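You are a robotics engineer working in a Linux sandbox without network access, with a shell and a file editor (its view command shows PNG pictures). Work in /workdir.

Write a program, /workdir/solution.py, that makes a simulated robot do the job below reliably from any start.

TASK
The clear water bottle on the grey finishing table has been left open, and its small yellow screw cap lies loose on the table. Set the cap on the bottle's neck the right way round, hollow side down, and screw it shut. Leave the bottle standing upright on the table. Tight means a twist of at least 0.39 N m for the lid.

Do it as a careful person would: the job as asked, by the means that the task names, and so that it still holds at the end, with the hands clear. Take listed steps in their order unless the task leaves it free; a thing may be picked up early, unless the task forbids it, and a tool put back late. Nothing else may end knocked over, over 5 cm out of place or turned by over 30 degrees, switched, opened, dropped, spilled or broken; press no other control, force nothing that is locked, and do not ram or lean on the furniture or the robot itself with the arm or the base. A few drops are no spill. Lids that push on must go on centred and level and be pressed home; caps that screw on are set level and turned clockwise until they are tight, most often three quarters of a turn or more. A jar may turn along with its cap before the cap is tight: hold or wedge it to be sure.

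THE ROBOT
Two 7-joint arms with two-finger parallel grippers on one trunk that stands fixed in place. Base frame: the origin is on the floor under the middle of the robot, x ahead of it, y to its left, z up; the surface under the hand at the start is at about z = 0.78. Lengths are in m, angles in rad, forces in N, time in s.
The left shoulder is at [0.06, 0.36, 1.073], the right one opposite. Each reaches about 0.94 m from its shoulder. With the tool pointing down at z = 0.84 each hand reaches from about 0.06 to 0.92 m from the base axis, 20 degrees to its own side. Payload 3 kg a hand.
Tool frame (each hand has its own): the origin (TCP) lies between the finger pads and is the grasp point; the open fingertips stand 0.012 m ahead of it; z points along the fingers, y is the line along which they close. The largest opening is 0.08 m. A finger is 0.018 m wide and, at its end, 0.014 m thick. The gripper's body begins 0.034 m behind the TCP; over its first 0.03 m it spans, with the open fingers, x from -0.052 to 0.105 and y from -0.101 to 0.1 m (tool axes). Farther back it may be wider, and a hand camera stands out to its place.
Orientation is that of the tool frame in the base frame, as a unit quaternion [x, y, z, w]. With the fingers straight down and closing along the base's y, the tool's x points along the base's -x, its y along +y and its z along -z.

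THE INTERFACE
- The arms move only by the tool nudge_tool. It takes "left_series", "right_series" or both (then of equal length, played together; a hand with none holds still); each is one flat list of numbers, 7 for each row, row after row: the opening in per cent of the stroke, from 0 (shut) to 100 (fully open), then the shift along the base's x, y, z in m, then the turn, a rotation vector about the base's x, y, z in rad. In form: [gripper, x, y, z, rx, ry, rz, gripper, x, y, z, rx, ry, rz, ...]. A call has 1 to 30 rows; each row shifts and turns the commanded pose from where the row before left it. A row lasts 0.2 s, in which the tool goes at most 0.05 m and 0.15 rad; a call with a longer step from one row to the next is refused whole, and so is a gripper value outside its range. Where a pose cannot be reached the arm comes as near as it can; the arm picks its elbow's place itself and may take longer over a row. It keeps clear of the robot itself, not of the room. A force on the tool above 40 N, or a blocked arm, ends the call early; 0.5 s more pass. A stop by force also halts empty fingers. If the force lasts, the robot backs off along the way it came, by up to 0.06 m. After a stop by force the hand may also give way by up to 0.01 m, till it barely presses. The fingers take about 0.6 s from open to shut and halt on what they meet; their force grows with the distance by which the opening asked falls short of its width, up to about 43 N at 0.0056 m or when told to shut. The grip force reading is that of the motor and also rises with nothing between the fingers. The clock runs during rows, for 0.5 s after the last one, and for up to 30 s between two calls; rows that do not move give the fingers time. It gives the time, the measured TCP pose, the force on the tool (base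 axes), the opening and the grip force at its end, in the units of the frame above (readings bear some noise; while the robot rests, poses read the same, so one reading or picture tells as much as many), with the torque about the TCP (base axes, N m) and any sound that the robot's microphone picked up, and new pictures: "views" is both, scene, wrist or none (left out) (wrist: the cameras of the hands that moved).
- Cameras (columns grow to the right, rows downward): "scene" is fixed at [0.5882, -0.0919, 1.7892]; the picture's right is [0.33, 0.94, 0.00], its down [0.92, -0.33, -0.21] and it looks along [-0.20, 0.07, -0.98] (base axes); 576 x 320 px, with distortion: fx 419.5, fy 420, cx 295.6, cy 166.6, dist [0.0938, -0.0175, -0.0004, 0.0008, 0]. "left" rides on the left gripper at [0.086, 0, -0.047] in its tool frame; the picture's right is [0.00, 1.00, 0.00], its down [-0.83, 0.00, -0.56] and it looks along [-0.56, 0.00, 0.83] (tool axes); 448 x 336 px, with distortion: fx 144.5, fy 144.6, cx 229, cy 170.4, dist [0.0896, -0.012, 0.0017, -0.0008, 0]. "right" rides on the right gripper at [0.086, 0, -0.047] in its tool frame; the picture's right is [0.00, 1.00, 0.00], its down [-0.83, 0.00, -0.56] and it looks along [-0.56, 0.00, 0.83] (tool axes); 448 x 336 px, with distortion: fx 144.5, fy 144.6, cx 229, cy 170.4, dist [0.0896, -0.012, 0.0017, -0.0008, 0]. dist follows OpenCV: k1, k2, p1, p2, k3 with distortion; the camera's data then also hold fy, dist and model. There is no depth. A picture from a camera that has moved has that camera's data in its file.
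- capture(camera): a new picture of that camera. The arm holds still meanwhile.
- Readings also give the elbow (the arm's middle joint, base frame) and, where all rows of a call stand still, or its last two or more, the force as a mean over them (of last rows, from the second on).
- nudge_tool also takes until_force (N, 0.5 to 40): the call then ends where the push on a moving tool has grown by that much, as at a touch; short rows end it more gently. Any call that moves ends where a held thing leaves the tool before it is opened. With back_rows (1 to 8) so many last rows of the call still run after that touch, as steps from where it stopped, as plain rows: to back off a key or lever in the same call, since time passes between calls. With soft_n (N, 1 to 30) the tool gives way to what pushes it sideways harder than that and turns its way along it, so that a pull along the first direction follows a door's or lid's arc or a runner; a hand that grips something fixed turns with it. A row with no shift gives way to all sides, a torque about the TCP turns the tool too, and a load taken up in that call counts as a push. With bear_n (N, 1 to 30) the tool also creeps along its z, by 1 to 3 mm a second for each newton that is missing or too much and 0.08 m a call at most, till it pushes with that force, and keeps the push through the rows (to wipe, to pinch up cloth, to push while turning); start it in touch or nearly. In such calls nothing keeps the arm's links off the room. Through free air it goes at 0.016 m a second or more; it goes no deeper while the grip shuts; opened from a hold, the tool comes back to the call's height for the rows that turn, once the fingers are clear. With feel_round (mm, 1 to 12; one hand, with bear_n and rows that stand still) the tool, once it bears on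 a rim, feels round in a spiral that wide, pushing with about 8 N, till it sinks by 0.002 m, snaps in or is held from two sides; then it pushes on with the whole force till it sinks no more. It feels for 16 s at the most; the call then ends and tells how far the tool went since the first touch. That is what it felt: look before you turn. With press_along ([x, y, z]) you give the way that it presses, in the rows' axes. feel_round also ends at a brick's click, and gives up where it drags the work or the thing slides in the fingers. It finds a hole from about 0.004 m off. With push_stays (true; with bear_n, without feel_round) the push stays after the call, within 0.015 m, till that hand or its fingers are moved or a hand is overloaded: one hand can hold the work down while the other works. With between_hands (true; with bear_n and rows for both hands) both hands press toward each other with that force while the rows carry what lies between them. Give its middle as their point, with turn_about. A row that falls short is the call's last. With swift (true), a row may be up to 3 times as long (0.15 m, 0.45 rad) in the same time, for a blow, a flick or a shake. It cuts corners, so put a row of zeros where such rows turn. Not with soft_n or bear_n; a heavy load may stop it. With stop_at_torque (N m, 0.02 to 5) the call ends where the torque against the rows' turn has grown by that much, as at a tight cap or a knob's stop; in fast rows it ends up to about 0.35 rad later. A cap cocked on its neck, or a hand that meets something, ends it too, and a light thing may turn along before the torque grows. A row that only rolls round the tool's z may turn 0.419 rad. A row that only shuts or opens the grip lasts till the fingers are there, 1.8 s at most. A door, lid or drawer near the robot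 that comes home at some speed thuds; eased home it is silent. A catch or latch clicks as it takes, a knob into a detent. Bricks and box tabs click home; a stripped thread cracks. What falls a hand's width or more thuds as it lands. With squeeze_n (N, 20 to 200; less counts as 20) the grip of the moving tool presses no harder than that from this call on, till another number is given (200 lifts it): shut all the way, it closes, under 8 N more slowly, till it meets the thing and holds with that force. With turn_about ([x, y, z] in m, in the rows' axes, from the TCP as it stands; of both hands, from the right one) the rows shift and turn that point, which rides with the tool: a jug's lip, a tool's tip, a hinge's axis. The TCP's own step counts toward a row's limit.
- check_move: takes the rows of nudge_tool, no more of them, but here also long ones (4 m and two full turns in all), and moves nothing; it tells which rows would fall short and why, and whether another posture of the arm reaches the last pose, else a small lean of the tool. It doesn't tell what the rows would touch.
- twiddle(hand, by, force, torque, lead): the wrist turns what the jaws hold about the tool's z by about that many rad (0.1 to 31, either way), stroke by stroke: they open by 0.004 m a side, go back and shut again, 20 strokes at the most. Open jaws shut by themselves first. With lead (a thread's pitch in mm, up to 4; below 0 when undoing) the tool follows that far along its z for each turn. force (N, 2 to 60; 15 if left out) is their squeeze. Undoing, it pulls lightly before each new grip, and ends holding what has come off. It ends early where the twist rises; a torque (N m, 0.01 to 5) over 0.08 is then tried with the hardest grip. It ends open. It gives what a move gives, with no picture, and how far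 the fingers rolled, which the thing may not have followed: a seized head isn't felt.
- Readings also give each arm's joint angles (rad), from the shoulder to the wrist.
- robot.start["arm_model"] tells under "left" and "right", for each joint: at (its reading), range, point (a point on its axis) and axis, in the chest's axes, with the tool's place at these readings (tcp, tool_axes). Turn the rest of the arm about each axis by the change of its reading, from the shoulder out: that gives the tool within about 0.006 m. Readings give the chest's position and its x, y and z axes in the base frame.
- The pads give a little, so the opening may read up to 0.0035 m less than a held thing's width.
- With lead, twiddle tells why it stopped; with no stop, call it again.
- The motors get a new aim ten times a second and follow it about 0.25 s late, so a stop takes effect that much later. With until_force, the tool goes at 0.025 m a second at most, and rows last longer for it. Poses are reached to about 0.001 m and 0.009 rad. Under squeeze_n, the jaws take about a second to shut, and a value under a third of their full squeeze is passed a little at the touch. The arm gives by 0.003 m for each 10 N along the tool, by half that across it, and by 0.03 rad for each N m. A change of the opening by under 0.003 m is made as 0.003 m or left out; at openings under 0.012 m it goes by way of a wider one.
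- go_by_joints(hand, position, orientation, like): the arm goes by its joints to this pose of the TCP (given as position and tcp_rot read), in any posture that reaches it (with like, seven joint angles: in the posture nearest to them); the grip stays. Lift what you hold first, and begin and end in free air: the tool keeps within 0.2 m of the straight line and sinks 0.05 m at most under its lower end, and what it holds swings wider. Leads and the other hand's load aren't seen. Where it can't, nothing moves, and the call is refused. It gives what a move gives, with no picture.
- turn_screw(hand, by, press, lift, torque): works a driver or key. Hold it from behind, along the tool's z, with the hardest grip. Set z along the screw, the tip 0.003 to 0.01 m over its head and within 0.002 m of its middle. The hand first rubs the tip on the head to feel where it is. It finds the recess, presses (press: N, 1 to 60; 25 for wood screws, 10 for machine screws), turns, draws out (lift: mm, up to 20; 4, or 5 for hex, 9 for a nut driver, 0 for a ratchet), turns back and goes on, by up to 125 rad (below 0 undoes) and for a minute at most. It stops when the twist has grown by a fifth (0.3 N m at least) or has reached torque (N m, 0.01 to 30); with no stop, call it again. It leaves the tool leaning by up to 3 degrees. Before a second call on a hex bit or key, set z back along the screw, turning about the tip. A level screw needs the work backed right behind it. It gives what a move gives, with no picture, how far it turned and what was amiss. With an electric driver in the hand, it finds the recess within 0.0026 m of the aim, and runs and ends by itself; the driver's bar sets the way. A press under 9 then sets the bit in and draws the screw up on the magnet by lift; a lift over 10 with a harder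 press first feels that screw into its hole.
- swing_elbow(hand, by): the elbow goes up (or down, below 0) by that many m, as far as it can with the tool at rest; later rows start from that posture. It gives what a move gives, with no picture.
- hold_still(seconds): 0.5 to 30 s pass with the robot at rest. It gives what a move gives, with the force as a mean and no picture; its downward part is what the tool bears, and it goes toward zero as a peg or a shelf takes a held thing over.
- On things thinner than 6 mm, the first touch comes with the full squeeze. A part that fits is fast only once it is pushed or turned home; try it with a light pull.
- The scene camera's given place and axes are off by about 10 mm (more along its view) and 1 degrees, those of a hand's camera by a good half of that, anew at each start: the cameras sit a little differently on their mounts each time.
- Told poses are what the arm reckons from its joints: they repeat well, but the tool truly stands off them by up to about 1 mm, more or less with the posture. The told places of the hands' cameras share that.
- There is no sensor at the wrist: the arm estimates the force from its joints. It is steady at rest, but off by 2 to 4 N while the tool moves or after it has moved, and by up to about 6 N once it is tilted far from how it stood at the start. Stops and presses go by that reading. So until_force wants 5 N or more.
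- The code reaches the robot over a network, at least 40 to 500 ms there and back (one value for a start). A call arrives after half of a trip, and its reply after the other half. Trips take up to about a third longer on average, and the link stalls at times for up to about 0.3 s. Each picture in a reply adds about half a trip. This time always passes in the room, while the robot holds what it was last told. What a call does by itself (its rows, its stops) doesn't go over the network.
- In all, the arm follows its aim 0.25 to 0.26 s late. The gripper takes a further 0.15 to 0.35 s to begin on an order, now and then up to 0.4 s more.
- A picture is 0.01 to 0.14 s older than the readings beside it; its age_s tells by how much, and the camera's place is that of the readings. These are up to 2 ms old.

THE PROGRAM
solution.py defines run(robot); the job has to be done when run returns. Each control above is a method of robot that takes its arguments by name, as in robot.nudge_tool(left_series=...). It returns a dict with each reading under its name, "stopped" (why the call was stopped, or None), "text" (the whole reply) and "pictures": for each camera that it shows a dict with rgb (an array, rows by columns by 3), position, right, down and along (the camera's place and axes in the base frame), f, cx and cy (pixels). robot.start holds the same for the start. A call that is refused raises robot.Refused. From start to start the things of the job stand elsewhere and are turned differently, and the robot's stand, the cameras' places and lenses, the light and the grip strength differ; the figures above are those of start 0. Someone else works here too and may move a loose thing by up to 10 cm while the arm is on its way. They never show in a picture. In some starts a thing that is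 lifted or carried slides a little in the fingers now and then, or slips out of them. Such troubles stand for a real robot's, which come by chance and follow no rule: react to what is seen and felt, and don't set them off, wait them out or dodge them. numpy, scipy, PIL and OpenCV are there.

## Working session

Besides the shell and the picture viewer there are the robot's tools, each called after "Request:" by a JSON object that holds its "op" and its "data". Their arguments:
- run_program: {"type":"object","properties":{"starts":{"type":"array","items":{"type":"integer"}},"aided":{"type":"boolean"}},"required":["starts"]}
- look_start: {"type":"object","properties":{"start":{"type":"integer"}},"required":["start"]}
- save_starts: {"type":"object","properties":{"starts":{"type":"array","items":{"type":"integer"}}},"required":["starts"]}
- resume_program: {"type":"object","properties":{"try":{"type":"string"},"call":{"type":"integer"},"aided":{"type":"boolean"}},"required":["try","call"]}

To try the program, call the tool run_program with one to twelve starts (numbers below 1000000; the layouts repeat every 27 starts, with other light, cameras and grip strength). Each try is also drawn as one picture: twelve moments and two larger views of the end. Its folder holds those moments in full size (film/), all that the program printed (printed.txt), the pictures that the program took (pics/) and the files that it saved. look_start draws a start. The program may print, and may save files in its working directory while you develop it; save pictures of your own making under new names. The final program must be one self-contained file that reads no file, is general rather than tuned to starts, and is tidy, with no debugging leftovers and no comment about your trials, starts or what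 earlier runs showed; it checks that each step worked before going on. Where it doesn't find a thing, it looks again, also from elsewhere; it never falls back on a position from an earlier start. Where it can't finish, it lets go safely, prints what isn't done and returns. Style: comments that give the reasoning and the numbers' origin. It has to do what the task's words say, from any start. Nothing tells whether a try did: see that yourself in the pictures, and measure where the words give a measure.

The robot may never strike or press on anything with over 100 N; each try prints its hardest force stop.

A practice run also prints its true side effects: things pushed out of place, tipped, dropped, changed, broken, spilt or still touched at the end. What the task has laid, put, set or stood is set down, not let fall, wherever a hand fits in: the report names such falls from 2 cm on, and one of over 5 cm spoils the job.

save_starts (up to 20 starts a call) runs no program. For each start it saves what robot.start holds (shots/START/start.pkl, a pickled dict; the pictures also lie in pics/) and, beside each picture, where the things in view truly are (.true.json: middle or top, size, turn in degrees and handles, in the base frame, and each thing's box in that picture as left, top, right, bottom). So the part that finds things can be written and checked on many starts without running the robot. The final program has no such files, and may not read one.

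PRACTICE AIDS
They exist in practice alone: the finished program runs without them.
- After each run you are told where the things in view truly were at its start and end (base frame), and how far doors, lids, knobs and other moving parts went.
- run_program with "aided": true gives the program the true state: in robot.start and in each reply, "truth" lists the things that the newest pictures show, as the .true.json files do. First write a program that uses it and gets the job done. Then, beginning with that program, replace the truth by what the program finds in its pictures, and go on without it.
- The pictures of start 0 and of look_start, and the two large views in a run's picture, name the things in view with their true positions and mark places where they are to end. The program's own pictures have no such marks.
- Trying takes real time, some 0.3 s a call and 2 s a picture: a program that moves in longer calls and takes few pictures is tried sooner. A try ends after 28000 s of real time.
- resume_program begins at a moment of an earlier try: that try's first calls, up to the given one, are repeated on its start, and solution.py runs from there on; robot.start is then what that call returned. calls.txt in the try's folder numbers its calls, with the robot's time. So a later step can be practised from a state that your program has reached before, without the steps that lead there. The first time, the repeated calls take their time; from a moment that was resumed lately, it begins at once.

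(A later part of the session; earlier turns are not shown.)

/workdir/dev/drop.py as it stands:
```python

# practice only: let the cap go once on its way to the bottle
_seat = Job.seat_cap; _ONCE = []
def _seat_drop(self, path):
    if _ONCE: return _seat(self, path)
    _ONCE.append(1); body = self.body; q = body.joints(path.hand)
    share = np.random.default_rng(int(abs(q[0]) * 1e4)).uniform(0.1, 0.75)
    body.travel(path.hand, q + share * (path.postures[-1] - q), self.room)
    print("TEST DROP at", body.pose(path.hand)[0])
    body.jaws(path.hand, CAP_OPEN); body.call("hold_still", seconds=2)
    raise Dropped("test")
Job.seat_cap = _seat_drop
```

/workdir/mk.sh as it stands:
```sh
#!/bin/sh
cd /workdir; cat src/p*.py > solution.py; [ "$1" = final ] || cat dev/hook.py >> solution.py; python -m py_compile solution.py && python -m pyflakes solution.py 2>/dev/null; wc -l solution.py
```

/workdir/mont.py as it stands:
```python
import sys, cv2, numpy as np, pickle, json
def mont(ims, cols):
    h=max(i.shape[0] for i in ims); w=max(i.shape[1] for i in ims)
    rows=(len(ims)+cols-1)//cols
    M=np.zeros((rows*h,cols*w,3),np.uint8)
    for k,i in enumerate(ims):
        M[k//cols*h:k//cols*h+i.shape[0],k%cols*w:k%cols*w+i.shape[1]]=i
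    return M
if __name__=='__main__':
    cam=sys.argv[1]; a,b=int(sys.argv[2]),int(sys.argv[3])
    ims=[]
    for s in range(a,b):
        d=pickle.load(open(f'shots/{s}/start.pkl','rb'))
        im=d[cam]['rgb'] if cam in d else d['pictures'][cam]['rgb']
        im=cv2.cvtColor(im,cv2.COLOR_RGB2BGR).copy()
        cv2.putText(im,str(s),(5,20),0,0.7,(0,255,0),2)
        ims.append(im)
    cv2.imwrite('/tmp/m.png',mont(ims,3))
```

```bash
cd /workdir && cat src/p5_job.py
```

```text
Held = collections.namedtuple("Held", "hand lean middle depth_known hollow_up unfit", defaults=[False] * 3)


class Job:
    def __init__(self, robot):
        self.body = Body(robot)
        self.room = Room.unknown()
        self.views, self.surveys = [], 0
        self.surveyed = self.just_surveyed = False
        self.clutter = self.table = False
        self.path = None
        self.rings = {}
        self.homes = {}
        self.held = None
        self.capped = self.tight = False
        self.turned = 0.0

    def let_go(self, hand):
        if self.body.opening[hand] == 0 and not (self.held and self.held.hand == hand):
            self.body.jaws(hand, np.clip(self.body.width(hand) + 0.025, CAP_OPEN, OPEN))

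    def park(self, hand):
        self.let_go(hand)
        self.body.withdraw(hand)
        self.body.travel(hand, self.body.arms[hand].parked, self.room)

    def stand_clear(self):
        if self.held and abs(self.body.jaws(self.held.hand, 0, CAP_SQUEEZE) - 2 * CAP_R) > 0.004:
            self.held, self.surveyed = None, False
        for hand in list(reversed(self.body.trails)):
            if self.held and self.held.hand == hand:
                self.body.withdraw(hand)
            else:
                self.park(hand)
        for hand in HANDS:
            self.let_go(hand)

    def enter(self, path, opening=None):
        self.path = path
        if OTHER[path.hand] not in self.body.trails:
            self.park(OTHER[path.hand])
        if opening:
            self.body.jaws(path.hand, opening)
        self.body.travel(path.hand, path.postures[-1], self.room)

    def survey(self):
        body = self.body
        self.views, heading = [body.look("scene")], (0, -0.5, 0.5)[self.surveys % 3]
        self.surveys += 1
        for count, (x, y, z) in enumerate(SURVEY_PLACES):
            for hand in sorted(HANDS, key=lambda hand: body.pose(hand)[0][1] * body.arms[hand].side):
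                side = body.arms[hand].side
                body.go_to(hand, np.array([x, y * side, z]), tool_axes(heading * side, 0), Room.unknown())
                self.views.append(body.look(hand))
            if count and not self.read_views():
                break
        if "bottle" not in self.room.things:
            raise Trouble("the bottle is nowhere to be seen")
        self.surveyed = True

    def read_views(self):
        for view in self.views:
            view.correct(self.body.mounts.get(view.camera, np.zeros(6)))
        things, under = {"bottle": pooled(self.views, spot_rings).xy}, TABLE
        if not self.held:
            neck = SEATED_Z - CAP_H / 2
            weights = {TABLE: 1, TABLE + CLUTTER_H: 0.8, neck: 0.6}
            caps = {z: pooled(self.views, lambda view: spot_caps(view, z + CAP_H / 2)) for z in weights}
            score, under = max((weights[z] * caps[z].score, z) for z in weights)
            sure = score > (0.45 if len(self.views) <= 2 * len(SURVEY_PLACES) else 0.27)
            self.capped = sure and under == neck
            things["bottle" if self.capped else "cap"] = caps[under].xy if sure else None
        if not self.capped:
            self.tight, self.turned = False, 0.0
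        things["flask"] = spot_flask(self.views)
        found = {name: xy for name, xy in things.items() if xy is not None}
        standing = {name: xy for name, xy in found.items() if name != "cap" or under == TABLE}
        clutter, table = map_table(self.views[1:], standing)
        self.clutter, self.table = np.where(table, clutter, self.clutter), table | self.table
        self.room = Room(self.clutter, self.table, found, under_cap=under)
        return [name for name in things if name not in found]

    def calibrate(self, path):
        body, hand, arm = self.body, path.hand, self.body.arms[path.hand]
        self.enter(path, OPEN)
        ring, sightings = self.room.things["bottle"], []
        for back, aside, roll in SIGHTINGS:
            axes = path.axes @ turn([0, 0, roll])
            position = path.places[0] - axes @ [aside, 0, back]
            steps, reached = arm.follow(body.joints(hand)[None], position, axes, 8)
            if reached.all() and arm.slack(steps).min() > SLACK and self.room.clearance(arm, steps, OPEN).min() > CLEAR:
                body.move(hand, position, axes)
                view = body.look(hand)
                found = measure_ring(view, ring)
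                if found is not None:
                    sightings.append((view, found))
        if len(sightings) < 5:
            raise Trouble(f"the {hand} camera saw the bottle's ring too seldom")
        mount, ring, miss = fit_mount(sightings)
        if miss > 1:
            raise Trouble(f"the {hand} camera's sightings of the ring disagree")
        body.mounts[hand], self.rings[hand] = mount, ring
        self.read_views()
        self.room = self.room.but(bottle=ring)

    def locate(self, view, name):
        near = self.room.things[name]
        for reach in 0.03, 0.13:
            if name == "flask":
                found = measure_flask(view, near, reach)
            elif name == "cap":
                found = measure_cap(view, near, self.room.under_cap + CAP_H / 2, reach)
            else:
                found = measure_cap(view, near, SEATED_Z, reach) if self.capped else measure_ring(view, near, reach)
            if found is not None:
                return found
        return None

    def sight(self, hand, name):
        view = self.body.look(hand)
        found = self.locate(view, name)
        if found is None:
            raise Missing(f"the {name} is not where it was")
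        self.room = self.room.but(**{name: found})
        return view

    def glance(self, hand):
        if not self.just_surveyed:
            view = self.body.look(hand)
            for name in "bottle", "flask":
                found = self.locate(view, name) if name in self.room.things else None
                if found is not None and np.linalg.norm(found - self.room.things[name]) > 0.025:
                    raise Trouble(f"the {name} seems to have been moved")

    def approach(self, path, name, opening=None):
        self.enter(path, opening)
        if name == "cap":
            self.glance(path.hand)
        self.body.advance(path.hand, path.places[-2], path.axes)
        view = self.sight(path.hand, name)
        if np.linalg.norm(self.room.things[name] - path.places[-4, :2]) > np.clip(path.clearance - CLEAR, 0.004, 0.012):
            raise Shifted(f"the {name} is elsewhere than planned")
        return view

    def grip(self, hand, name, width, squeeze=200):
        if abs(self.body.jaws(hand, 0, squeeze) - width) > 0.004:
            raise Trouble(f"the {name} is not between the fingers")

    def carry(self, name, path):
        body, hand = self.body, path.hand
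        self.approach(path, name, OPEN)
        origin = at(self.room.things[name], CARRY_Z[name])
        self.homes.setdefault(name, origin[:2])
        body.advance(hand, origin + 0.03 * UP, path.axes)
        body.advance(hand, origin, path.axes, speed=0.05, until_force=2 * TOUCH)
        self.grip(hand, name, CARRY_WIDTH[name])
        try:
            body.move(hand, origin + LIFT * UP, speed=0.05)
            body.move(hand, path.places[0] + LIFT * UP, path.axes, speed=0.07)
        finally:
            here = body.pose(hand)[0]
            self.room = self.room.but(**{name: here[:2]})
            body.trails[hand] = [(at(here, path.places[1, 2]), path.axes)]
            if body.width(hand) > CARRY_WIDTH[name] - 0.004:
                body.touch_down(hand, LIFT + 0.008, 1.5 * TOUCH)
        self.let_go(hand)
        body.withdraw(hand)
        self.sight(hand, name)

    def check_hold(self):
        held = self.held
        found = measure_held_cap(self.body.look(held.hand), *self.body.pose(held.hand), held.middle, held.lean)
        if found is None:
            self.held = held._replace(depth_known=False)
            return
        aside, deeper, tilt = found
        pivoted = abs(tilt) > 0.2 and not held.hollow_up
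        slid = pivoted or abs(deeper) > 0.004
        self.held = held._replace(middle=held.middle + turn([0, -held.lean, 0]) @ [aside, 0, deeper * slid],
                                  lean=held.lean - tilt * pivoted, depth_known=held.depth_known and not slid)
        if pivoted:
            raise Shifted("the cap has turned between the fingers")

    def pick_cap(self, path):
        body, hand, lean = self.body, path.hand, lean_of(path.axes)
        try:
            view = self.approach(path, "cap", CAP_OPEN)
        except Missing:
            standing = measure_standing_cap(body.look(hand), self.room.things["cap"], self.room.under_cap)
            if standing is None:
                raise
            self.room = self.room.but(cap=standing[:2])
            body.withdraw(hand)
            return self.topple_cap(standing[2])
        xy = self.room.things["cap"]
        hollow_up = hollow_side_up(view, at(xy, self.room.under_cap + CAP_H / 2))
        body.advance(hand, at(xy, path.places[1, 2]), path.axes, speed=0.05, until_force=2 * TOUCH)
        body.advance(hand, at(xy, path.places[0, 2] + 0.008), path.axes, speed=0.05, until_force=2 * TOUCH)
        if not body.touch_down(hand, 0.016) or body.pose(hand)[0][2] > path.places[0, 2] + 0.005:
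            raise Trouble("the fingertips did not meet the surface beside the cap")
        self.grip(hand, "cap", 2 * CAP_R, CAP_SQUEEZE)
        tcp, axes = body.pose(hand)
        middle = axes.T @ (at(xy, tcp[2] - grip_above_cap(lean)) - tcp) * [1, 0, 1]
        self.held = Held(hand, lean, middle, True, hollow_up)
        self.room = self.room.but(cap=None)
        return body.withdraw(hand)

    def topple_cap(self, yaw):
        body = self.body
        path = cheapest(plan_toppling(self.room, arm, lean, yaw) for arm in body.arms.values() for lean in PICK_LEANS)
        if path is None:
            raise Trouble("the cap stands on its side where no finger gets at it")
        self.enter(path)
        body.jaws(path.hand, 0)
        body.advance(path.hand, path.places[3], path.axes)
        for place in path.places[2::-1]:
            body.advance(path.hand, place, path.axes, speed=0.05, until_force=2 * TOUCH)
        self.surveyed = False

    def turn_over(self, give, take):
        body = self.body
        self.enter(give)
        body.trails[give.hand] = []
        self.enter(take, 0.044)
        self.check_hold()
        tcp, axes = body.pose(give.hand)
        middle, along = tcp + axes @ self.held.middle, unit(take.places[1] - take.places[0])
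        body.advance(take.hand, middle + 0.03 * along, take.axes)
        body.move(take.hand, middle + 0.002 * along, take.axes, speed=0.05, until_force=2 * TOUCH)
        self.grip(take.hand, "cap", 2 * CAP_R, CAP_SQUEEZE)
        down = -along @ take.axes
        self.held = Held(take.hand, np.arctan2(-down[0], down[2]), 0.002 * down)
        body.trails = {give.hand: [(give.places[0], give.axes)]}

    def seat_cap(self, path):
        body, hand = self.body, path.hand
        self.approach(path, "bottle")
        for _ in range(4):
            self.check_hold()
            if self.slip_on(hand, path.axes):
                self.held, self.capped = None, True
                self.let_go(hand)
            else:
                self.held = self.held._replace(depth_known=False)
            body.withdraw(hand, keep=1)
            self.sight(hand, "bottle")
            if self.capped:
                return body.withdraw(hand)
        self.held = self.held._replace(unfit=True)
        raise Shifted("the cap does not sink onto the neck")

    def lower_cap(self, axes, offset):
        body, hand = self.body, self.held.hand
        above = at(self.room.things["bottle"], SEATED_Z + HOVER) + offset - axes @ self.held.middle
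        body.advance(hand, above, axes)
        body.advance(hand, above, axes)
        if not body.touch_down(hand, HOVER + 0.006):
            raise Trouble("the cap did not meet the neck")

    def cap_height(self):
        tcp, axes = self.body.pose(self.held.hand)
        return (tcp + axes @ self.held.middle)[2]

    def slip_on(self, hand, axes):
        body, (tilted, low) = self.body, tilt_cap(axes, self.held.lean)
        levelling = turn_between(tilted, axes)
        if not self.held.depth_known:
            self.lower_cap(axes, 0.007 * low)
            deeper = self.cap_height() - (SEATED_Z + CAP_H / 2)
            self.held = self.held._replace(middle=self.held.middle - deeper * axes[2], depth_known=True)
            body.withdraw(hand, keep=len(body.trails[hand]) - 1)
        self.lower_cap(tilted, 0.006 * low)
        body.rows(hand, [[0, 0, 0.0005, 0, 0, 0]] + [[*(-0.0016 * low), 0, 0, 0]] * 5)
        low_edge = tilted @ self.held.middle + CAP_R * low - 0.005 * UP
        body.rows(hand, [[0, 0, 0, *(levelling / 5)]] * 5, turn_about=low_edge.tolist(), until_force=TOUCH)
        touched = body.touch_down(hand, 0.012)
        body.trails[hand][2:] = [(body.pose(hand)[0] + 0.02 * UP, axes)]
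        return touched and abs(self.cap_height() - SEATED_Z) < 0.0033

    def lay_cap(self, path):
        body, hand = self.body, path.hand
        self.enter(path)
        body.advance(hand, path.places[2], path.axes)
        body.advance(hand, path.places[1], path.axes, speed=0.05)
        body.advance(hand, path.places[1], path.axes)
        if not body.touch_down(hand, 0.028):
            raise Trouble("the cap did not meet the table")
        self.held = None
        self.room = self.room.but(cap=path.places[0, :2])
        self.room.under_cap = TABLE
        self.let_go(hand)
        body.withdraw(hand)

    def screw(self, hold, path):
        body, hand = self.body, path.hand
        self.enter(hold, OPEN)
        self.glance(hold.hand)
        body.advance(hold.hand, hold.places[1], hold.axes)
        self.approach(path, "bottle", CAP_OPEN)
        shift = at(self.room.things["bottle"] - path.places[0, :2], 0)
        if len(self.rings) == 2 and np.linalg.norm(self.rings[hold.hand] - self.rings[hand]) < 0.003:
            shift[:2] += self.rings[hold.hand] - self.rings[hand]
        body.move(hold.hand, hold.places[1] + shift, hold.axes)
        body.advance(hold.hand, hold.places[0] + shift, hold.axes, speed=0.05)
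        self.grip(hold.hand, "bottle", 2 * BOTTLE_R - 0.003)
        self.sight(hand, "bottle")
        place = at(self.room.things["bottle"], path.places[0, 2])
        self.turn_cap(hand, place, path.axes)
        body.withdraw(hand, keep=1)
        self.let_go(hold.hand)
        body.call("hold_still", seconds=2)
        self.sight(hand, "bottle")
        sprung = hold.axes[:2, 1] @ (self.room.things["bottle"] - place[:2])
        body.sidestep(hold.hand, np.clip(sprung / 2, -0.002, 0.002) * hold.axes[:, 1])

    def turn_cap(self, hand, place, axes):
        body, half, snug = self.body, stroke_of(lean_of(axes)), False
        body.advance(hand, place + 0.02 * UP, axes)
        body.advance(hand, place, axes, speed=0.05, until_force=2 * TOUCH)
        for _ in range(int(8 / half) + 4):
            body.move(hand, place - min(self.turned, 1.5 * np.pi) * LEAD * UP, turn(half * UP) @ axes)
            self.grip(hand, "cap", 2 * CAP_R)
            before = body.pose(hand)[1]
            if snug:
                self.tight, snug = self.tighten(hand), False
            else:
                row = [0, 0, -0.08 * LEAD, 0, 0, -0.08]
                snug = bool(body.rows(hand, [row] * int(2 * half / 0.08), stop_at_torque=0.9 * TIGHT))
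            self.turned -= turn_between(before, body.pose(hand)[1])[2]
            print("   stroke", round(np.degrees(self.turned)), snug, self.tight)
            self.let_go(hand)
            if self.tight:
                return
        raise Trouble("the cap does not become tight")

    def tighten(self, hand):
        def twist_after(angle):
            self.body.rows(hand, [[0, 0, 0, 0, 0, -angle]])
            return (self.body.now[hand + "_wrist_torque"][2] - self.body.now[OTHER[hand] + "_wrist_torque"][2]) / 2

        unloaded, twists = np.mean([twist_after(0) for _ in range(4)]), []
        for _ in range(14):
            twists.append(twist_after(0.05) - unloaded)
            if len(twists) > 3 and np.mean(twists[-3:]) > 1.6 * TIGHT:
                break
        print("   twists", np.round(twists, 2))
        return np.mean(twists[-4:]) > 1.15 * TIGHT

    def displaced(self):
        return [name for name, home in self.homes.items()
                if np.linalg.norm(self.room.things.get(name, np.inf) - home) > LEEWAY]

    def undone(self):
        cap = [] if self.tight else ["the cap is not screwed tight" if self.capped else "the cap is not on the bottle"]
        return cap + [f"the {name} is not back in its place" for name in self.displaced()]

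    def go_on_with_cap(self):
        body, room, held = self.body, self.room, self.held
        arm, other = body.arms[held.hand], body.arms[OTHER[held.hand]]
        if held.hollow_up and not held.unfit:
            paths = plan_turning(room, arm, other, held.lean)
            if paths:
                return self.turn_over(*paths)
        elif not held.unfit:
            path = plan_seat(room, arm, held.lean, body.joints(held.hand))
            if path:
                return self.seat_cap(path)
        path = plan_laying(room, arm, held.lean)
        if path is None:
            raise Trouble("there is no room to lay the cap down")
        return self.lay_cap(path)

    def next_step(self):
        body, room = self.body, self.room
        if self.held:
            return self.go_on_with_cap()
        if not self.capped and "cap" not in room.things:
            raise Trouble("the cap is nowhere to be seen")
        for hand in HANDS:
            sighting = hand not in body.mounts and not self.capped and plan_sighting(room, body.arms[hand])
            if sighting:
                return self.calibrate(sighting)
        plan = plan_job(room, body.arms)
        if plan is None:
            raise Trouble("no clear way to do the job was found")
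        for name in "flask", "bottle":
            if name in plan.paths:
                return self.carry(name, plan.paths[name])
        if "pick" in plan.paths:
            return self.pick_cap(plan.paths["pick"])
        return self.screw(plan.paths["hold"], plan.paths["screw"])

    def put_back(self):
        if self.held:
            self.held = self.held._replace(unfit=True)
            return self.go_on_with_cap()
        for name in self.displaced():
            if name in self.room.things:
                path = plan_return(self.room, self.body.arms, name, self.homes[name])
                if path:
                    return self.carry(name, path)
        raise Trouble("no clear way was found to put things back")

    def persist(self, step, finished):
        troubles = collections.Counter()
        for _ in range(60):
            try:
                self.path = None
                self.stand_clear()
                if finished():
                    return
                self.just_surveyed = not self.surveyed
                if self.just_surveyed:
                    self.survey()
                if not finished():
                    step()
            except Trouble as trouble:
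                print(f"Trouble: {trouble}.")
                self.surveyed &= isinstance(trouble, Shifted)
                if self.path and not isinstance(trouble, (Shifted, Dropped)):
                    self.body.arms[self.path.hand].failures.append(self.path)
                if not isinstance(trouble, Dropped):
                    troubles[str(trouble)] += 1
                if troubles[str(trouble)] > 3:
                    return

    def work(self):
        self.persist(self.next_step, lambda: self.tight)
        self.persist(self.put_back, lambda: not self.held and not self.displaced())
        print(f"Not done: {'; '.join(self.undone())}." if self.undone() else "Done: the bottle is screwed shut.")


def run(robot):
    Job(robot).work()
```

```bash
cd /workdir && ./mk.sh && cat dev/drop.py >> solution.py
```

```text
1543 solution.py
```

Request:
{"op": "run_program", "data": {"starts": [121,123,125,129,130,131,132,133,134,135,136,137], "aided": true}}

```text
start 121: the program ran to its end; ended at 398 s after 251 calls; force stops 0; side effects: none; picture: runs/021_start121/film.png
truly, at the start (base frame, m): water bottle middle [0.69, 0.188, 0.909], turned 79.0 degrees; drink flask middle [0.475, 0.456, 0.906], turned -134.0 degrees; lid middle [0.582, 0.589, 0.786], turned -134.0 degrees
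truly, at the end (base frame, m): water bottle middle [0.689, 0.188, 0.909], turned 78.0 degrees; drink flask middle [0.475, 0.456, 0.906], turned -134.0 degrees
survey; pick_cap L44/15; Trouble: what was held has left the fingers.
survey; saw cap [0.7224 0.6273] 0.78 true (array([0.721, 0.631, 0.795]), 155)
pick_cap L32/25; turn_over L52/-65 R32/90; Trouble: the right arm found no way to its next posture.
survey; saw cap None 0.78 true (array([ 0.662, -0.211,  1.199]), 35)
seat_cap R32/35; screw L43/-90 R34/40; Done: the bottle is screwed shut.
end: {'cap': ([0.689, 0.188, 1.035], 0)} ['stroke 254 True False', 'stroke 267 False True']

start 123: the program ran to its end; ended at 478 s after 260 calls; force stops 0; side effects: none; picture: runs/021_start123/film.png
truly, at the start (base frame, m): water bottle middle [0.787, -0.191, 0.909], turned 16.0 degrees; drink flask middle [0.614, -0.257, 0.906], turned -84.0 degrees
truly, at the end (base frame, m): water bottle middle [0.788, -0.192, 0.909], turned 16.0 degrees; lid middle [0.788, -0.192, 1.035], turned 121.0 degrees; drink flask middle [0.614, -0.257, 0.906], turned -85.0 degrees; statement stack middle [0.73, 0.016, 0.825], turned -80.0 degrees; statement stack middle [0.73, 0.016, 0.795], turned -84.0 degrees
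survey; pick_cap R55/0; TEST DROP at [ 0.5843 -0.1234  1.144 ]
Trouble: test.
survey; saw cap [ 0.6206 -0.1707] 0.78 true (array([ 0.621, -0.165,  0.786]), 180)
carry flask R115/0; pick_cap R33/-15; turn_over R38/79 L103/101; lay_cap L60/15; pick_cap R54/0; seat_cap R114/0; screw R43/-90 L103/60; carry flask R108/0; Done: the bottle is screwed shut.
end: {'cap': ([0.788, -0.192, 1.035], 0)} ['stroke 259 True False', 'stroke 269 False True']

start 125: the program ran to its end; ended at 583 s after 303 calls; force stops 0; side effects: none; picture: runs/021_start125/film.png
truly, at the start (base frame, m): water bottle middle [0.819, -0.171, 0.909], turned -154.0 degrees; drink flask middle [0.713, 0.013, 0.906], turned -129.0 degrees; lid middle [0.715, 0.231, 0.786], turned -129.0 degrees
truly, at the end (base frame, m): water bottle middle [0.818, -0.173, 0.909], turned -154.0 degrees; drink flask middle [0.712, 0.012, 0.906], turned -130.0 degrees; lid middle [0.804, 0.112, 0.786], turned 16.0 degrees; statement stack middle [0.966, 0.142, 0.825], turned -125.0 degrees; statement stack middle [0.966, 0.142, 0.795], turned -129.0 degrees
survey; carry bottle R50/20; pick_cap L45/35; TEST DROP at [0.7456 0.1527 1.1149]
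Trouble: test.
survey; saw cap [0.8038 0.1107] 0.78 true (array([0.804, 0.112, 0.786]), 180)
carry flask L51/0; pick_cap L20/25; Trouble: the cap is not where it was.
survey; saw cap [0.8048 0.114 ] 0.78 true (array([0.804, 0.112, 0.786]), 180)
Trouble: no clear way to do the job was found.
survey; saw cap [0.8039 0.1131] 0.78 true (array([0.804, 0.112, 0.786]), 180)
carry flask L195/0; pick_cap L21/25; Trouble: the cap is not where it was.
survey; saw cap [0.8041 0.1128] 0.78 true (array([0.804, 0.112, 0.786]), 180)
Trouble: no clear way to do the job was found.
survey; saw cap [0.8051 0.1132] 0.78 true (array([0.804, 0.112, 0.786]), 180)
pick_cap L21/25; Trouble: the cap is not where it was.
survey; saw cap [0.8043 0.1133] 0.78 true (array([0.804, 0.112, 0.786]), 180)
pick_cap L21/25; Trouble: the cap is not where it was.
survey; saw cap [0.8041 0.1129] 0.78 true (array([0.804, 0.112, 0.786]), 180)
carry bottle R86/20; carry flask L151/0; Not done: the cap is not on the bottle.
end: {'cap': ([0.804, 0.112, 0.786], 180)} []

start 129: the program ran to its end; ended at 242 s after 133 calls; force stops 0; side effects: none; picture: runs/021_start129/film.png
truly, at the start (base frame, m): water bottle middle [0.763, -0.091, 0.909], turned -25.0 degrees; statement stack middle [0.681, 0.153, 0.825], turned -89.0 degrees; drink flask middle [0.354, -0.09, 0.906], turned -93.0 degrees
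truly, at the end (base frame, m): water bottle middle [0.763, -0.091, 0.909], turned -25.0 degrees; statement stack middle [0.681, 0.153, 0.825], turned -89.0 degrees; statement stack middle [0.681, 0.153, 0.795], turned -93.0 degrees; lid middle [0.677, 0.037, 0.797], turned -6.0 degrees
survey; pick_cap R45/15; TEST DROP at [ 0.6815 -0.0228  1.1482]
Trouble: test.
survey; saw cap [0.6806 0.0456] 0.78 true (array([0.677, 0.037, 0.797]), 108)
Trouble: no clear way to do the job was found.
survey; saw cap [0.6817 0.0439] 0.78 true (array([0.677, 0.037, 0.797]), 108)
Trouble: no clear way to do the job was found.
survey; saw cap [0.6819 0.0447] 0.78 true (array([0.677, 0.037, 0.797]), 108)
Trouble: no clear way to do the job was found.
survey; saw cap [0.6817 0.0461] 0.78 true (array([0.677, 0.037, 0.797]), 108)
Trouble: no clear way to do the job was found.
Not done: the cap is not on the bottle.
end: {'cap': ([0.677, 0.037, 0.797], 108)} []

start 130: the program ran to its end; ended at 483 s after 256 calls; force stops 0; side effects: none; picture: runs/021_start130/film.png
truly, at the start (base frame, m): water bottle middle [0.728, -0.167, 0.909], turned 170.0 degrees; drink flask middle [0.637, -0.012, 0.906], turned -177.0 degrees
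truly, at the end (base frame, m): water bottle middle [0.728, -0.167, 0.909], turned 170.0 degrees
survey; pick_cap L37/42; TEST DROP at [ 0.7405 -0.0691  1.136 ]
Trouble: test.
survey; saw cap [0.7357 0.2295] 0.78 true (array([0.708, 0.207, 0.797]), 81)
pick_cap L37/42; turn_over L140/-48 R45/90; seat_cap R80/15; screw R44/-90 L61/40; Trouble: the flask seems to have been moved.
survey; saw cap None 1.03175 true (array([ 0.729, -0.167,  1.038]), 0)
screw R43/-90 L57/40; Done: the bottle is screwed shut.
end: {'cap': ([0.728, -0.167, 1.035], 0)} ['stroke 256 True False', 'stroke 277 False True']

start 131: the program ran to its end; ended at 365 s after 181 calls; force stops 0; side effects: none; picture: runs/021_start131/film.png
truly, at the start (base frame, m): water bottle middle [0.777, -0.125, 0.909], turned 163.0 degrees; statement stack middle [0.701, 0.077, 0.825], turned -81.0 degrees; drink flask middle [0.443, -0.205, 0.906], turned -85.0 degrees; statement stack middle [0.701, 0.077, 0.795], turned -85.0 degrees; lid middle [0.459, -0.033, 0.786], turned -85.0 degrees
truly, at the end (base frame, m): water bottle middle [0.776, -0.126, 0.909], turned 163.0 degrees
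survey; pick_cap R49/0; TEST DROP at [ 0.5275 -0.0521  1.1413]
Trouble: test.
survey; saw cap [ 0.5348 -0.056 ] 0.78 true (array([ 0.536, -0.057,  0.786]), 0)
pick_cap R21/15; seat_cap R115/15; screw L41/-90 R117/0; Done: the bottle is screwed shut.
end: {'cap': ([0.776, -0.126, 1.035], 0)} ['stroke 254 True False', 'stroke 267 False True']

start 132: the program ran to its end; ended at 574 s after 307 calls; force stops 0; side effects: none; picture: runs/021_start132/film.png
truly, at the start (base frame, m): water bottle middle [0.718, -0.093, 0.909], turned 7.0 degrees; drink flask middle [0.658, 0.185, 0.906], turned -178.0 degrees
truly, at the end (base frame, m): water bottle middle [0.699, -0.12, 0.909], turned 6.0 degrees; drink flask middle [0.659, 0.182, 0.906], turned -178.0 degrees; lid middle [0.699, -0.12, 1.035], turned -160.0 degrees
survey; carry flask L152/0; pick_cap L52/25; TEST DROP at [ 0.7222 -0.0296  1.1452]
Trouble: test.
survey; saw cap [ 0.7472 -0.0149] 0.78 true (array([ 0.747, -0.017,  0.786]), 0)
carry bottle R151/0; Trouble: what was held has left the fingers.
survey; saw cap [ 0.7442 -0.0145] 0.78 true (array([ 0.747, -0.017,  0.786]), 0)
carry bottle R152/0; pick_cap L37/35; Trouble: what was held has left the fingers.
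survey; saw cap [0.6832 0.0732] 0.78 true (array([0.683, 0.072, 0.786]), 180)
pick_cap R53/0; turn_over R39/-90 L32/-65; seat_cap L113/25; screw L47/-90 R117/0; carry flask L152/0; Done: the bottle is screwed shut.
end: {'cap': ([0.699, -0.12, 1.035], 0)} ['stroke 255 True False', 'stroke 271 False True']

start 133: the program ran to its end; ended at 502 s after 301 calls; force stops 0; side effects: water bottle/cap was dropped, not set down; picture: runs/021_start133/film.png
truly, at the start (base frame, m): water bottle middle [0.567, -0.288, 0.909], turned 125.0 degrees; drink flask middle [0.62, 0.025, 0.906], turned -177.0 degrees; lid middle [0.823, 0.085, 0.786], turned -177.0 degrees
truly, at the end (base frame, m): water bottle middle [0.568, -0.287, 0.909], turned 124.0 degrees; drink flask middle [0.619, 0.023, 0.906], turned -178.0 degrees; lid middle [0.568, -0.287, 1.035], turned 142.0 degrees; statement stack middle [0.918, -0.153, 0.825], turned -168.0 degrees
survey; pick_cap L45/35; TEST DROP at [ 0.759  -0.0243  1.1183]
Trouble: test.
survey; saw cap [ 0.7963 -0.0354] 0.78 true (array([ 0.794, -0.035,  0.786]), 0)
carry flask L94/0; pick_cap L29/35; turn_over L92/-66 R51/107; Trouble: what was held has left the fingers.
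survey; saw cap [0.592  0.0529] 0.78 true (array([0.717, 0.121, 0.804]), 145)
pick_cap R38/0; turn_over R83/90 L111/-90; seat_cap L84/35; screw R49/-90 L84/20; carry flask L116/0; Done: the bottle is screwed shut.
end: {'cap': ([0.568, -0.287, 1.035], 0)} ['stroke 252 True False', 'stroke 262 False True']

start 134: the program ran to its end; ended at 332 s after 194 calls; force stops 0; side effects: none; picture: runs/021_start134/film.png
truly, at the start (base frame, m): water bottle middle [0.662, -0.199, 0.909], turned -37.0 degrees; drink flask middle [0.404, -0.098, 0.906], turned -91.0 degrees
truly, at the end (base frame, m): water bottle middle [0.66, -0.199, 0.909], turned -37.0 degrees
survey; pick_cap R44/0; TEST DROP at [0.4752 0.0344 1.1219]
Trouble: test.
survey; saw cap [0.4743 0.0347] 0.78 true (array([0.475, 0.034, 0.786]), 0)
carry flask L133/0; pick_cap R37/-15; seat_cap R115/-15; screw L43/-90 R117/0; Done: the bottle is screwed shut.
end: {'cap': ([0.66, -0.199, 1.035], 0)} ['stroke 254 True False', 'stroke 267 False True']

start 135: the program ran to its end; ended at 208 s after 153 calls; force stops 0; side effects: water bottle/cap is still touched; picture: runs/021_start135/film.png
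truly, at the start (base frame, m): water bottle middle [0.592, -0.098, 0.909], turned 159.0 degrees; drink flask middle [0.317, -0.127, 0.906], turned -94.0 degrees; lid middle [0.442, 0.035, 0.786], turned -94.0 degrees
truly, at the end (base frame, m): water bottle middle [0.592, -0.098, 0.909], turned 159.0 degrees
survey; pick_cap L52/0; TEST DROP at [ 0.5533 -0.0716  1.166 ]
Trouble: test.
survey; saw cap None 1.03175 true (array([ 0.554, -0.072,  1.16 ]), 0)
Trouble: the cap is nowhere to be seen.
survey; saw cap None 1.03175 true (array([ 0.554, -0.072,  1.16 ]), 0)
Trouble: the cap is nowhere to be seen.
survey; saw cap None 0.78 true (array([ 0.554, -0.072,  1.16 ]), 0)
Trouble: the cap is nowhere to be seen.
survey; saw cap None 1.03175 true (array([ 0.554, -0.072,  1.16 ]), 0)
Trouble: the cap is nowhere to be seen.
Not done: the cap is not on the bottle.
end: {'cap': ([0.554, -0.072, 1.16], 0)} []

start 136: the program ran to its end; ended at 182 s after 132 calls; force stops 0; side effects: none; picture: runs/021_start136/film.png
truly, at the start (base frame, m): water bottle middle [0.683, -0.132, 0.909], turned 131.0 degrees; drink flask middle [0.605, -0.058, 0.906], turned -133.0 degrees
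truly, at the end (base frame, m): water bottle middle [0.683, -0.132, 0.909], turned 131.0 degrees; drink flask middle [0.605, -0.058, 0.906], turned -133.0 degrees
survey; pick_cap L56/25; TEST DROP at [0.721  0.0882 1.1199]
Trouble: test.
survey; saw cap [0.8998 0.2009] 0.78 true (array([0.891, 0.196, 0.796]), 90)
Trouble: no clear way to do the job was found.
survey; saw cap [0.8993 0.2041] 0.78 true (array([0.891, 0.196, 0.796]), 90)
Trouble: no clear way to do the job was found.
survey; saw cap [0.8994 0.2026] 0.78 true (array([0.891, 0.196, 0.796]), 90)
Trouble: no clear way to do the job was found.
survey; saw cap [0.8994 0.2012] 0.78 true (array([0.891, 0.196, 0.796]), 90)
Trouble: no clear way to do the job was found.
Not done: the cap is not on the bottle.
end: {'cap': ([0.891, 0.196, 0.796], 90)} []

start 137: the program ran to its end; ended at 653 s after 341 calls; force stops 0; side effects: none; picture: runs/021_start137/film.png
truly, at the start (base frame, m): water bottle middle [0.706, -0.144, 0.909], turned -81.0 degrees; drink flask middle [0.559, 0.011, 0.906], turned -179.0 degrees
truly, at the end (base frame, m): water bottle middle [0.703, -0.143, 0.909], turned -83.0 degrees
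survey; pick_cap L45/35; Trouble: what was held has left the fingers.
survey; saw cap [0.8287 0.0698] 0.78 true (array([0.827, 0.07 , 0.786]), 0)
pick_cap L45/35; TEST DROP at [ 0.739  -0.0687  1.1426]
Trouble: test.
survey; saw cap [0.7513 0.0778] 0.78 true (array([0.751, 0.078, 0.786]), 0)
pick_cap L45/35; seat_cap L82/35; Trouble: what was held has left the fingers.
survey; saw cap [ 0.7638 -0.3636] 0.78 true (array([ 0.773, -0.291,  0.799]), 96)
pick_cap R40/15; turn_over R68/-79 L78/114; Trouble: go_by_joints was refused: it found no way there; nothing moved.
survey; saw cap None 0.78 true (array([ 0.663, -0.209,  1.189]), 163)
turn_over R68/-79 L103/-66; seat_cap L60/35; Trouble: go_by_joints was refused: it found no way there; nothing moved.
survey; saw cap None 0.78 true (array([0.658, 0.208, 1.203]), 35)
seat_cap L81/35; screw L42/-90 R98/0; Done: the bottle is screwed shut.
end: {'cap': ([0.703, -0.143, 1.035], 0)} ['stroke 299 True False', 'stroke 309 False True']
```

```bash
cd /workdir && cat runs/021_start133/detail.txt | cut -c1-220; cat dev/ld.py dev/tc.py dev/tj.py
```

```text
> [0 t=0] survey 
> [12 t=13] calibrate left 26mm lean 40
   mount n=8 [  0.   -2.4  11.3 -14.    0.1   8.6] miss 0.16px [ 1.2 -0.5]
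> [35 t=43] calibrate right 45mm lean 0
   mount n=8 [-2.9 -3.5  4.6  3.2 -5.5 -2.3] miss 0.24px [ 0.6 -0.1]
> [55 t=72] pick_cap left 45mm lean 35
   glance {'bottle': array([ 0.568, -0.288]), 'cap': array([0.821, 0.086]), 'flask': array([0.618, 0.026])}
   measure_ring #63 None  None
   measure_ring #63 None  None
   measure_flask #63 [0.623 0.026] err [3. 1.]mm (2.2, 0.5)
   measure_cap #65 [0.8235 0.0836] err [ 0.5 -1.4]mm (0.2, 1.0)
   touch #68 True [0.8238 0.0835 0.7956] model 781.8
TEST DROP at [ 0.759  -0.0243  1.1183]
   ## cap [ 0.766 -0.028  1.113] -> [ 0.794 -0.035  0.787] tilt 2 at call 77 t=112.5
   ## call 77 heard: thud
Trouble: test.
> [80 t=120] survey 
saw cap [ 0.7963 -0.0354] 0.78 true (array([ 0.794, -0.035,  0.786]), 0)
> [92 t=133] carry flask left 94mm lean 0
   measure_flask #99 [0.618  0.0253] err [-2.   0.3]mm (1.2, 0.85)
   ## flask [0.62  0.025 0.906] -> [0.62  0.026 0.935] tilt 0 at call 103 t=155.4
   ## flask [0.62  0.026 0.935] -> [ 0.588 -0.074  0.936] tilt 0 at call 104 t=158.4
   ## flask [ 0.588 -0.074  0.936] -> [ 0.588 -0.075  0.906] tilt 0 at call 105 t=164.7
   touch #105 True [ 0.5855 -0.0747  1.0206] 
   measure_flask #108 [ 0.5858 -0.0749] err [-1.2  0.1]mm (1.6, 0.85)
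> [108 t=167] pick_cap left 29mm lean 35
   glance {'bottle': array([ 0.567, -0.288]), 'cap': array([ 0.796, -0.035]), 'flask': array([ 0.586, -0.075])}
   measure_ring #116 None  None
   measure_ring #116 None  None
   measure_flask #116 [ 0.592  -0.0738] err [5.  1.2]mm (0.7, 0.4)
   measure_cap #118 [ 0.7949 -0.0353] err [ 0.9 -0.3]mm (-0.0, 0.6)
   touch #121 True [ 0.7947 -0.0347  0.7955] model 781.6
> [126 t=202] turn_over left 92mm lean -66 right 51mm lean 107
   held #135 prior [-3.9  0.   6.5] fit [ -0.5   0.5   4.1 -19.6  -0.2] s0.58 true [-1.7  0.1  2.7] tilt 124
   ## call 140 nudge_tool stopped: stopped in row 1 (right hand): the held thing left the tool; the commanded pose is now the measured one
Trouble: what was held has left the fingers.
   ## call 141 heard: thud
> [147 t=236] survey 
saw cap [0.592  0.0529] 0.78 true (array([0.717, 0.121, 0.804]), 145)
> [162 t=253] pick_cap right 38mm lean 0
   glance -
   measure_cap #171 [0.5934 0.0493] err [-123.6  -71.7]mm (0.1, 0.96)
   touch #174 True [0.594  0.0486 0.7919] model 779.9
   ## cap [0.717 0.121 0.804] -> [0.593 0.052 0.787] tilt 180 at call 175 t=281.0
> [179 t=287] turn_over right 83mm lean 90 left 111mm lean -90
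   held #188 prior [ 0.8 -0.   5.8] fit [ 1.5  0.3 -1.3  0.5  0. ] s0.90 true [ 2.4 -0.7  0.9] tilt 90
> [197 t=319] seat_cap left 84mm lean 35
   measure_ring #204 [ 0.5678 -0.2885] err [ 0.8 -0.5]mm (15.0, 1.0)
   held #205 prior [-1.1  0.   1.6] fit [ 1.8 -0.1  1.4 -2.   0.2] s1.00 true [ 0.5  0.  -0.1] tilt 0
   touch #208 True [ 0.5717 -0.2924  1.0465] 
   touch #212 True [ 0.571  -0.2928  1.0451] 
   touch #215 True [ 0.5656 -0.2849  1.0402] cap-bottle [-1.  1.] z 1.038 tilt 1 in hand [-1.  -0.3  2. ]
   measure_cap #219 [ 0.568  -0.2873] err [-0.  -1.3]mm (-0.1, 1.0)
> [220 t=355] screw right 49mm lean -90 left 84mm lean 20
   glance {'bottle': array([ 0.568, -0.287]), 'flask': array([ 0.586, -0.074])}
   measure_cap #229 None  None
   measure_cap #229 None  None
   measure_flask #229 [ 0.5872 -0.0735] err [0.2 1.5]mm (2.1, 0.44)
   measure_cap #237 [ 0.5684 -0.2875] err [ 0.4 -1.5]mm (0.2, 1.0)
   measure_cap #241 [ 0.5684 -0.2873] err [ 0.4 -0.3]mm (0.2, 1.0)
   stroke 69 False False
   stroke 137 False False
   stroke 206 False False
   stroke 252 True False
   twists [0.5  0.63 0.71 0.8 ]
   stroke 262 False True
   measure_cap #275 [ 0.5693 -0.2881] err [ 1.3 -1.1]mm (-0.3, 1.0)
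> [287 t=476] carry flask left 116mm lean 0
   measure_flask #292 [ 0.5868 -0.0739] err [-0.2  1.1]mm (1.7, 0.77)
   ## flask [ 0.588 -0.075  0.906] -> [ 0.587 -0.074  0.935] tilt 0 at call 296 t=489.4
   ## flask [ 0.587 -0.074  0.935] -> [0.619 0.024 0.936] tilt 0 at call 297 t=492.4
   ## flask [0.619 0.024 0.936] -> [0.619 0.024 0.906] tilt 0 at call 298 t=498.7
   touch #298 True [0.6183 0.0248 1.0204] 
   measure_flask #301 [0.6182 0.0241] err [-0.8  1.1]mm (1.6, 0.83)
Done: the bottle is screwed shut.
end: {'cap': ([0.568, -0.287, 1.035], 0)} ['stroke 252 True False', 'stroke 262 False True']
import glob,pickle,numpy as np,sys,os
sys.path.insert(0,'/workdir')
from mont import mont
src=''.join(open(f).read() for f in sorted(glob.glob('/workdir/src/p*.py')))
exec(compile(src,'sol','exec'),globals())
np.set_printoptions(precision=3,suppress=True,linewidth=200)
def survey(s):
    D=pickle.load(open(glob.glob(f'/workdir/runs/00[789]_start{s}/survey.pkl')[0],'rb'))
    D['T']={t['name']:t for t in D['truth']}
    return D
def log(run):
    return pickle.load(open(glob.glob(f'/workdir/runs/{run}/log.pkl')[0],'rb'))
def mounts(L):
    M={}
    for h in HANDS:
        P=[e for e in L if e['kind']=='pic' and e['step']=='calibrate '+h]
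        if not P: continue
        b=P[0]['true']['bottle'][0][:2]; S=[]
        for e in P:
            v=View(h,e['pic']); r=measure_ring(v,b)
            if r is not None: S.append((v,r))
        if len(S)>4: M[h]=fit_mount(S)[0]
    return M
def last_read(L,e):
    return [x for x in L if x['kind']!='pic' and x['n']<e['n']][-1]['r']
# zoomed crops of the cap in pictures of a step: RUN:prefix:from:to
from ld import *
from PIL import Image
ims=[]
for a in sys.argv[1:]:
    run,step,n0,n1=a.split(':')
    for e in log(run)['log']:
        if e['kind']=='pic' and e['step'].startswith(step) and int(n0)<=e['n']<=int(n1) and e['cam']!='scene':
            v=View(e['cam'],e['pic']); uv=v.project(e['true']['cap'][0])
            if v.shows(uv):
                im=cv2.resize(cv2.getRectSubPix(np.ascontiguousarray(np.asarray(e['pic']['rgb'])[...,:3]),(80,80),tuple(map(float,np.round(uv)))),None,fx=2.5,fy=2.5,interpolation=cv2.INTER_CUBIC)
                cv2.putText(im,str(e['n']),(3,14),0,.5,(255,0,0),1); ims.append(im)
Image.fromarray(mont(ims[:21],7)).save('/tmp/m.png')
from ld import *
run,a,b=sys.argv[1],int(sys.argv[2]),int(sys.argv[3]); h=sys.argv[4]
D=log(run); arm=Arm(h,D['start'])
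for e in D['log']:
    if a<=e['n']<=b and e['kind']!='pic':
        r=e['r']; q=np.array(r[h+'_joint angles']); A=e['args']
        if A.get('hand',h)!=h or (e['kind']=='nudge_tool' and h+'_series' not in A): continue
        extra=''
        if 'like' in A: extra='like-q %s'%np.round(np.array(A['like'])-q,2)
        else: extra='sum %s'%np.round(np.reshape(A[h+'_series'],(-1,7)).sum(0)[1:],3)
        t=[l for l in r['text'].split('\n') if 'short' in l or 'reach' in l or 'limit' in l]
        print(e['n'],e['kind'][:5],np.array(r[h+'_position']),np.round(q,2),'slack %.2f'%arm.slack(q),extra,t)
print(arm.low,arm.high)
```

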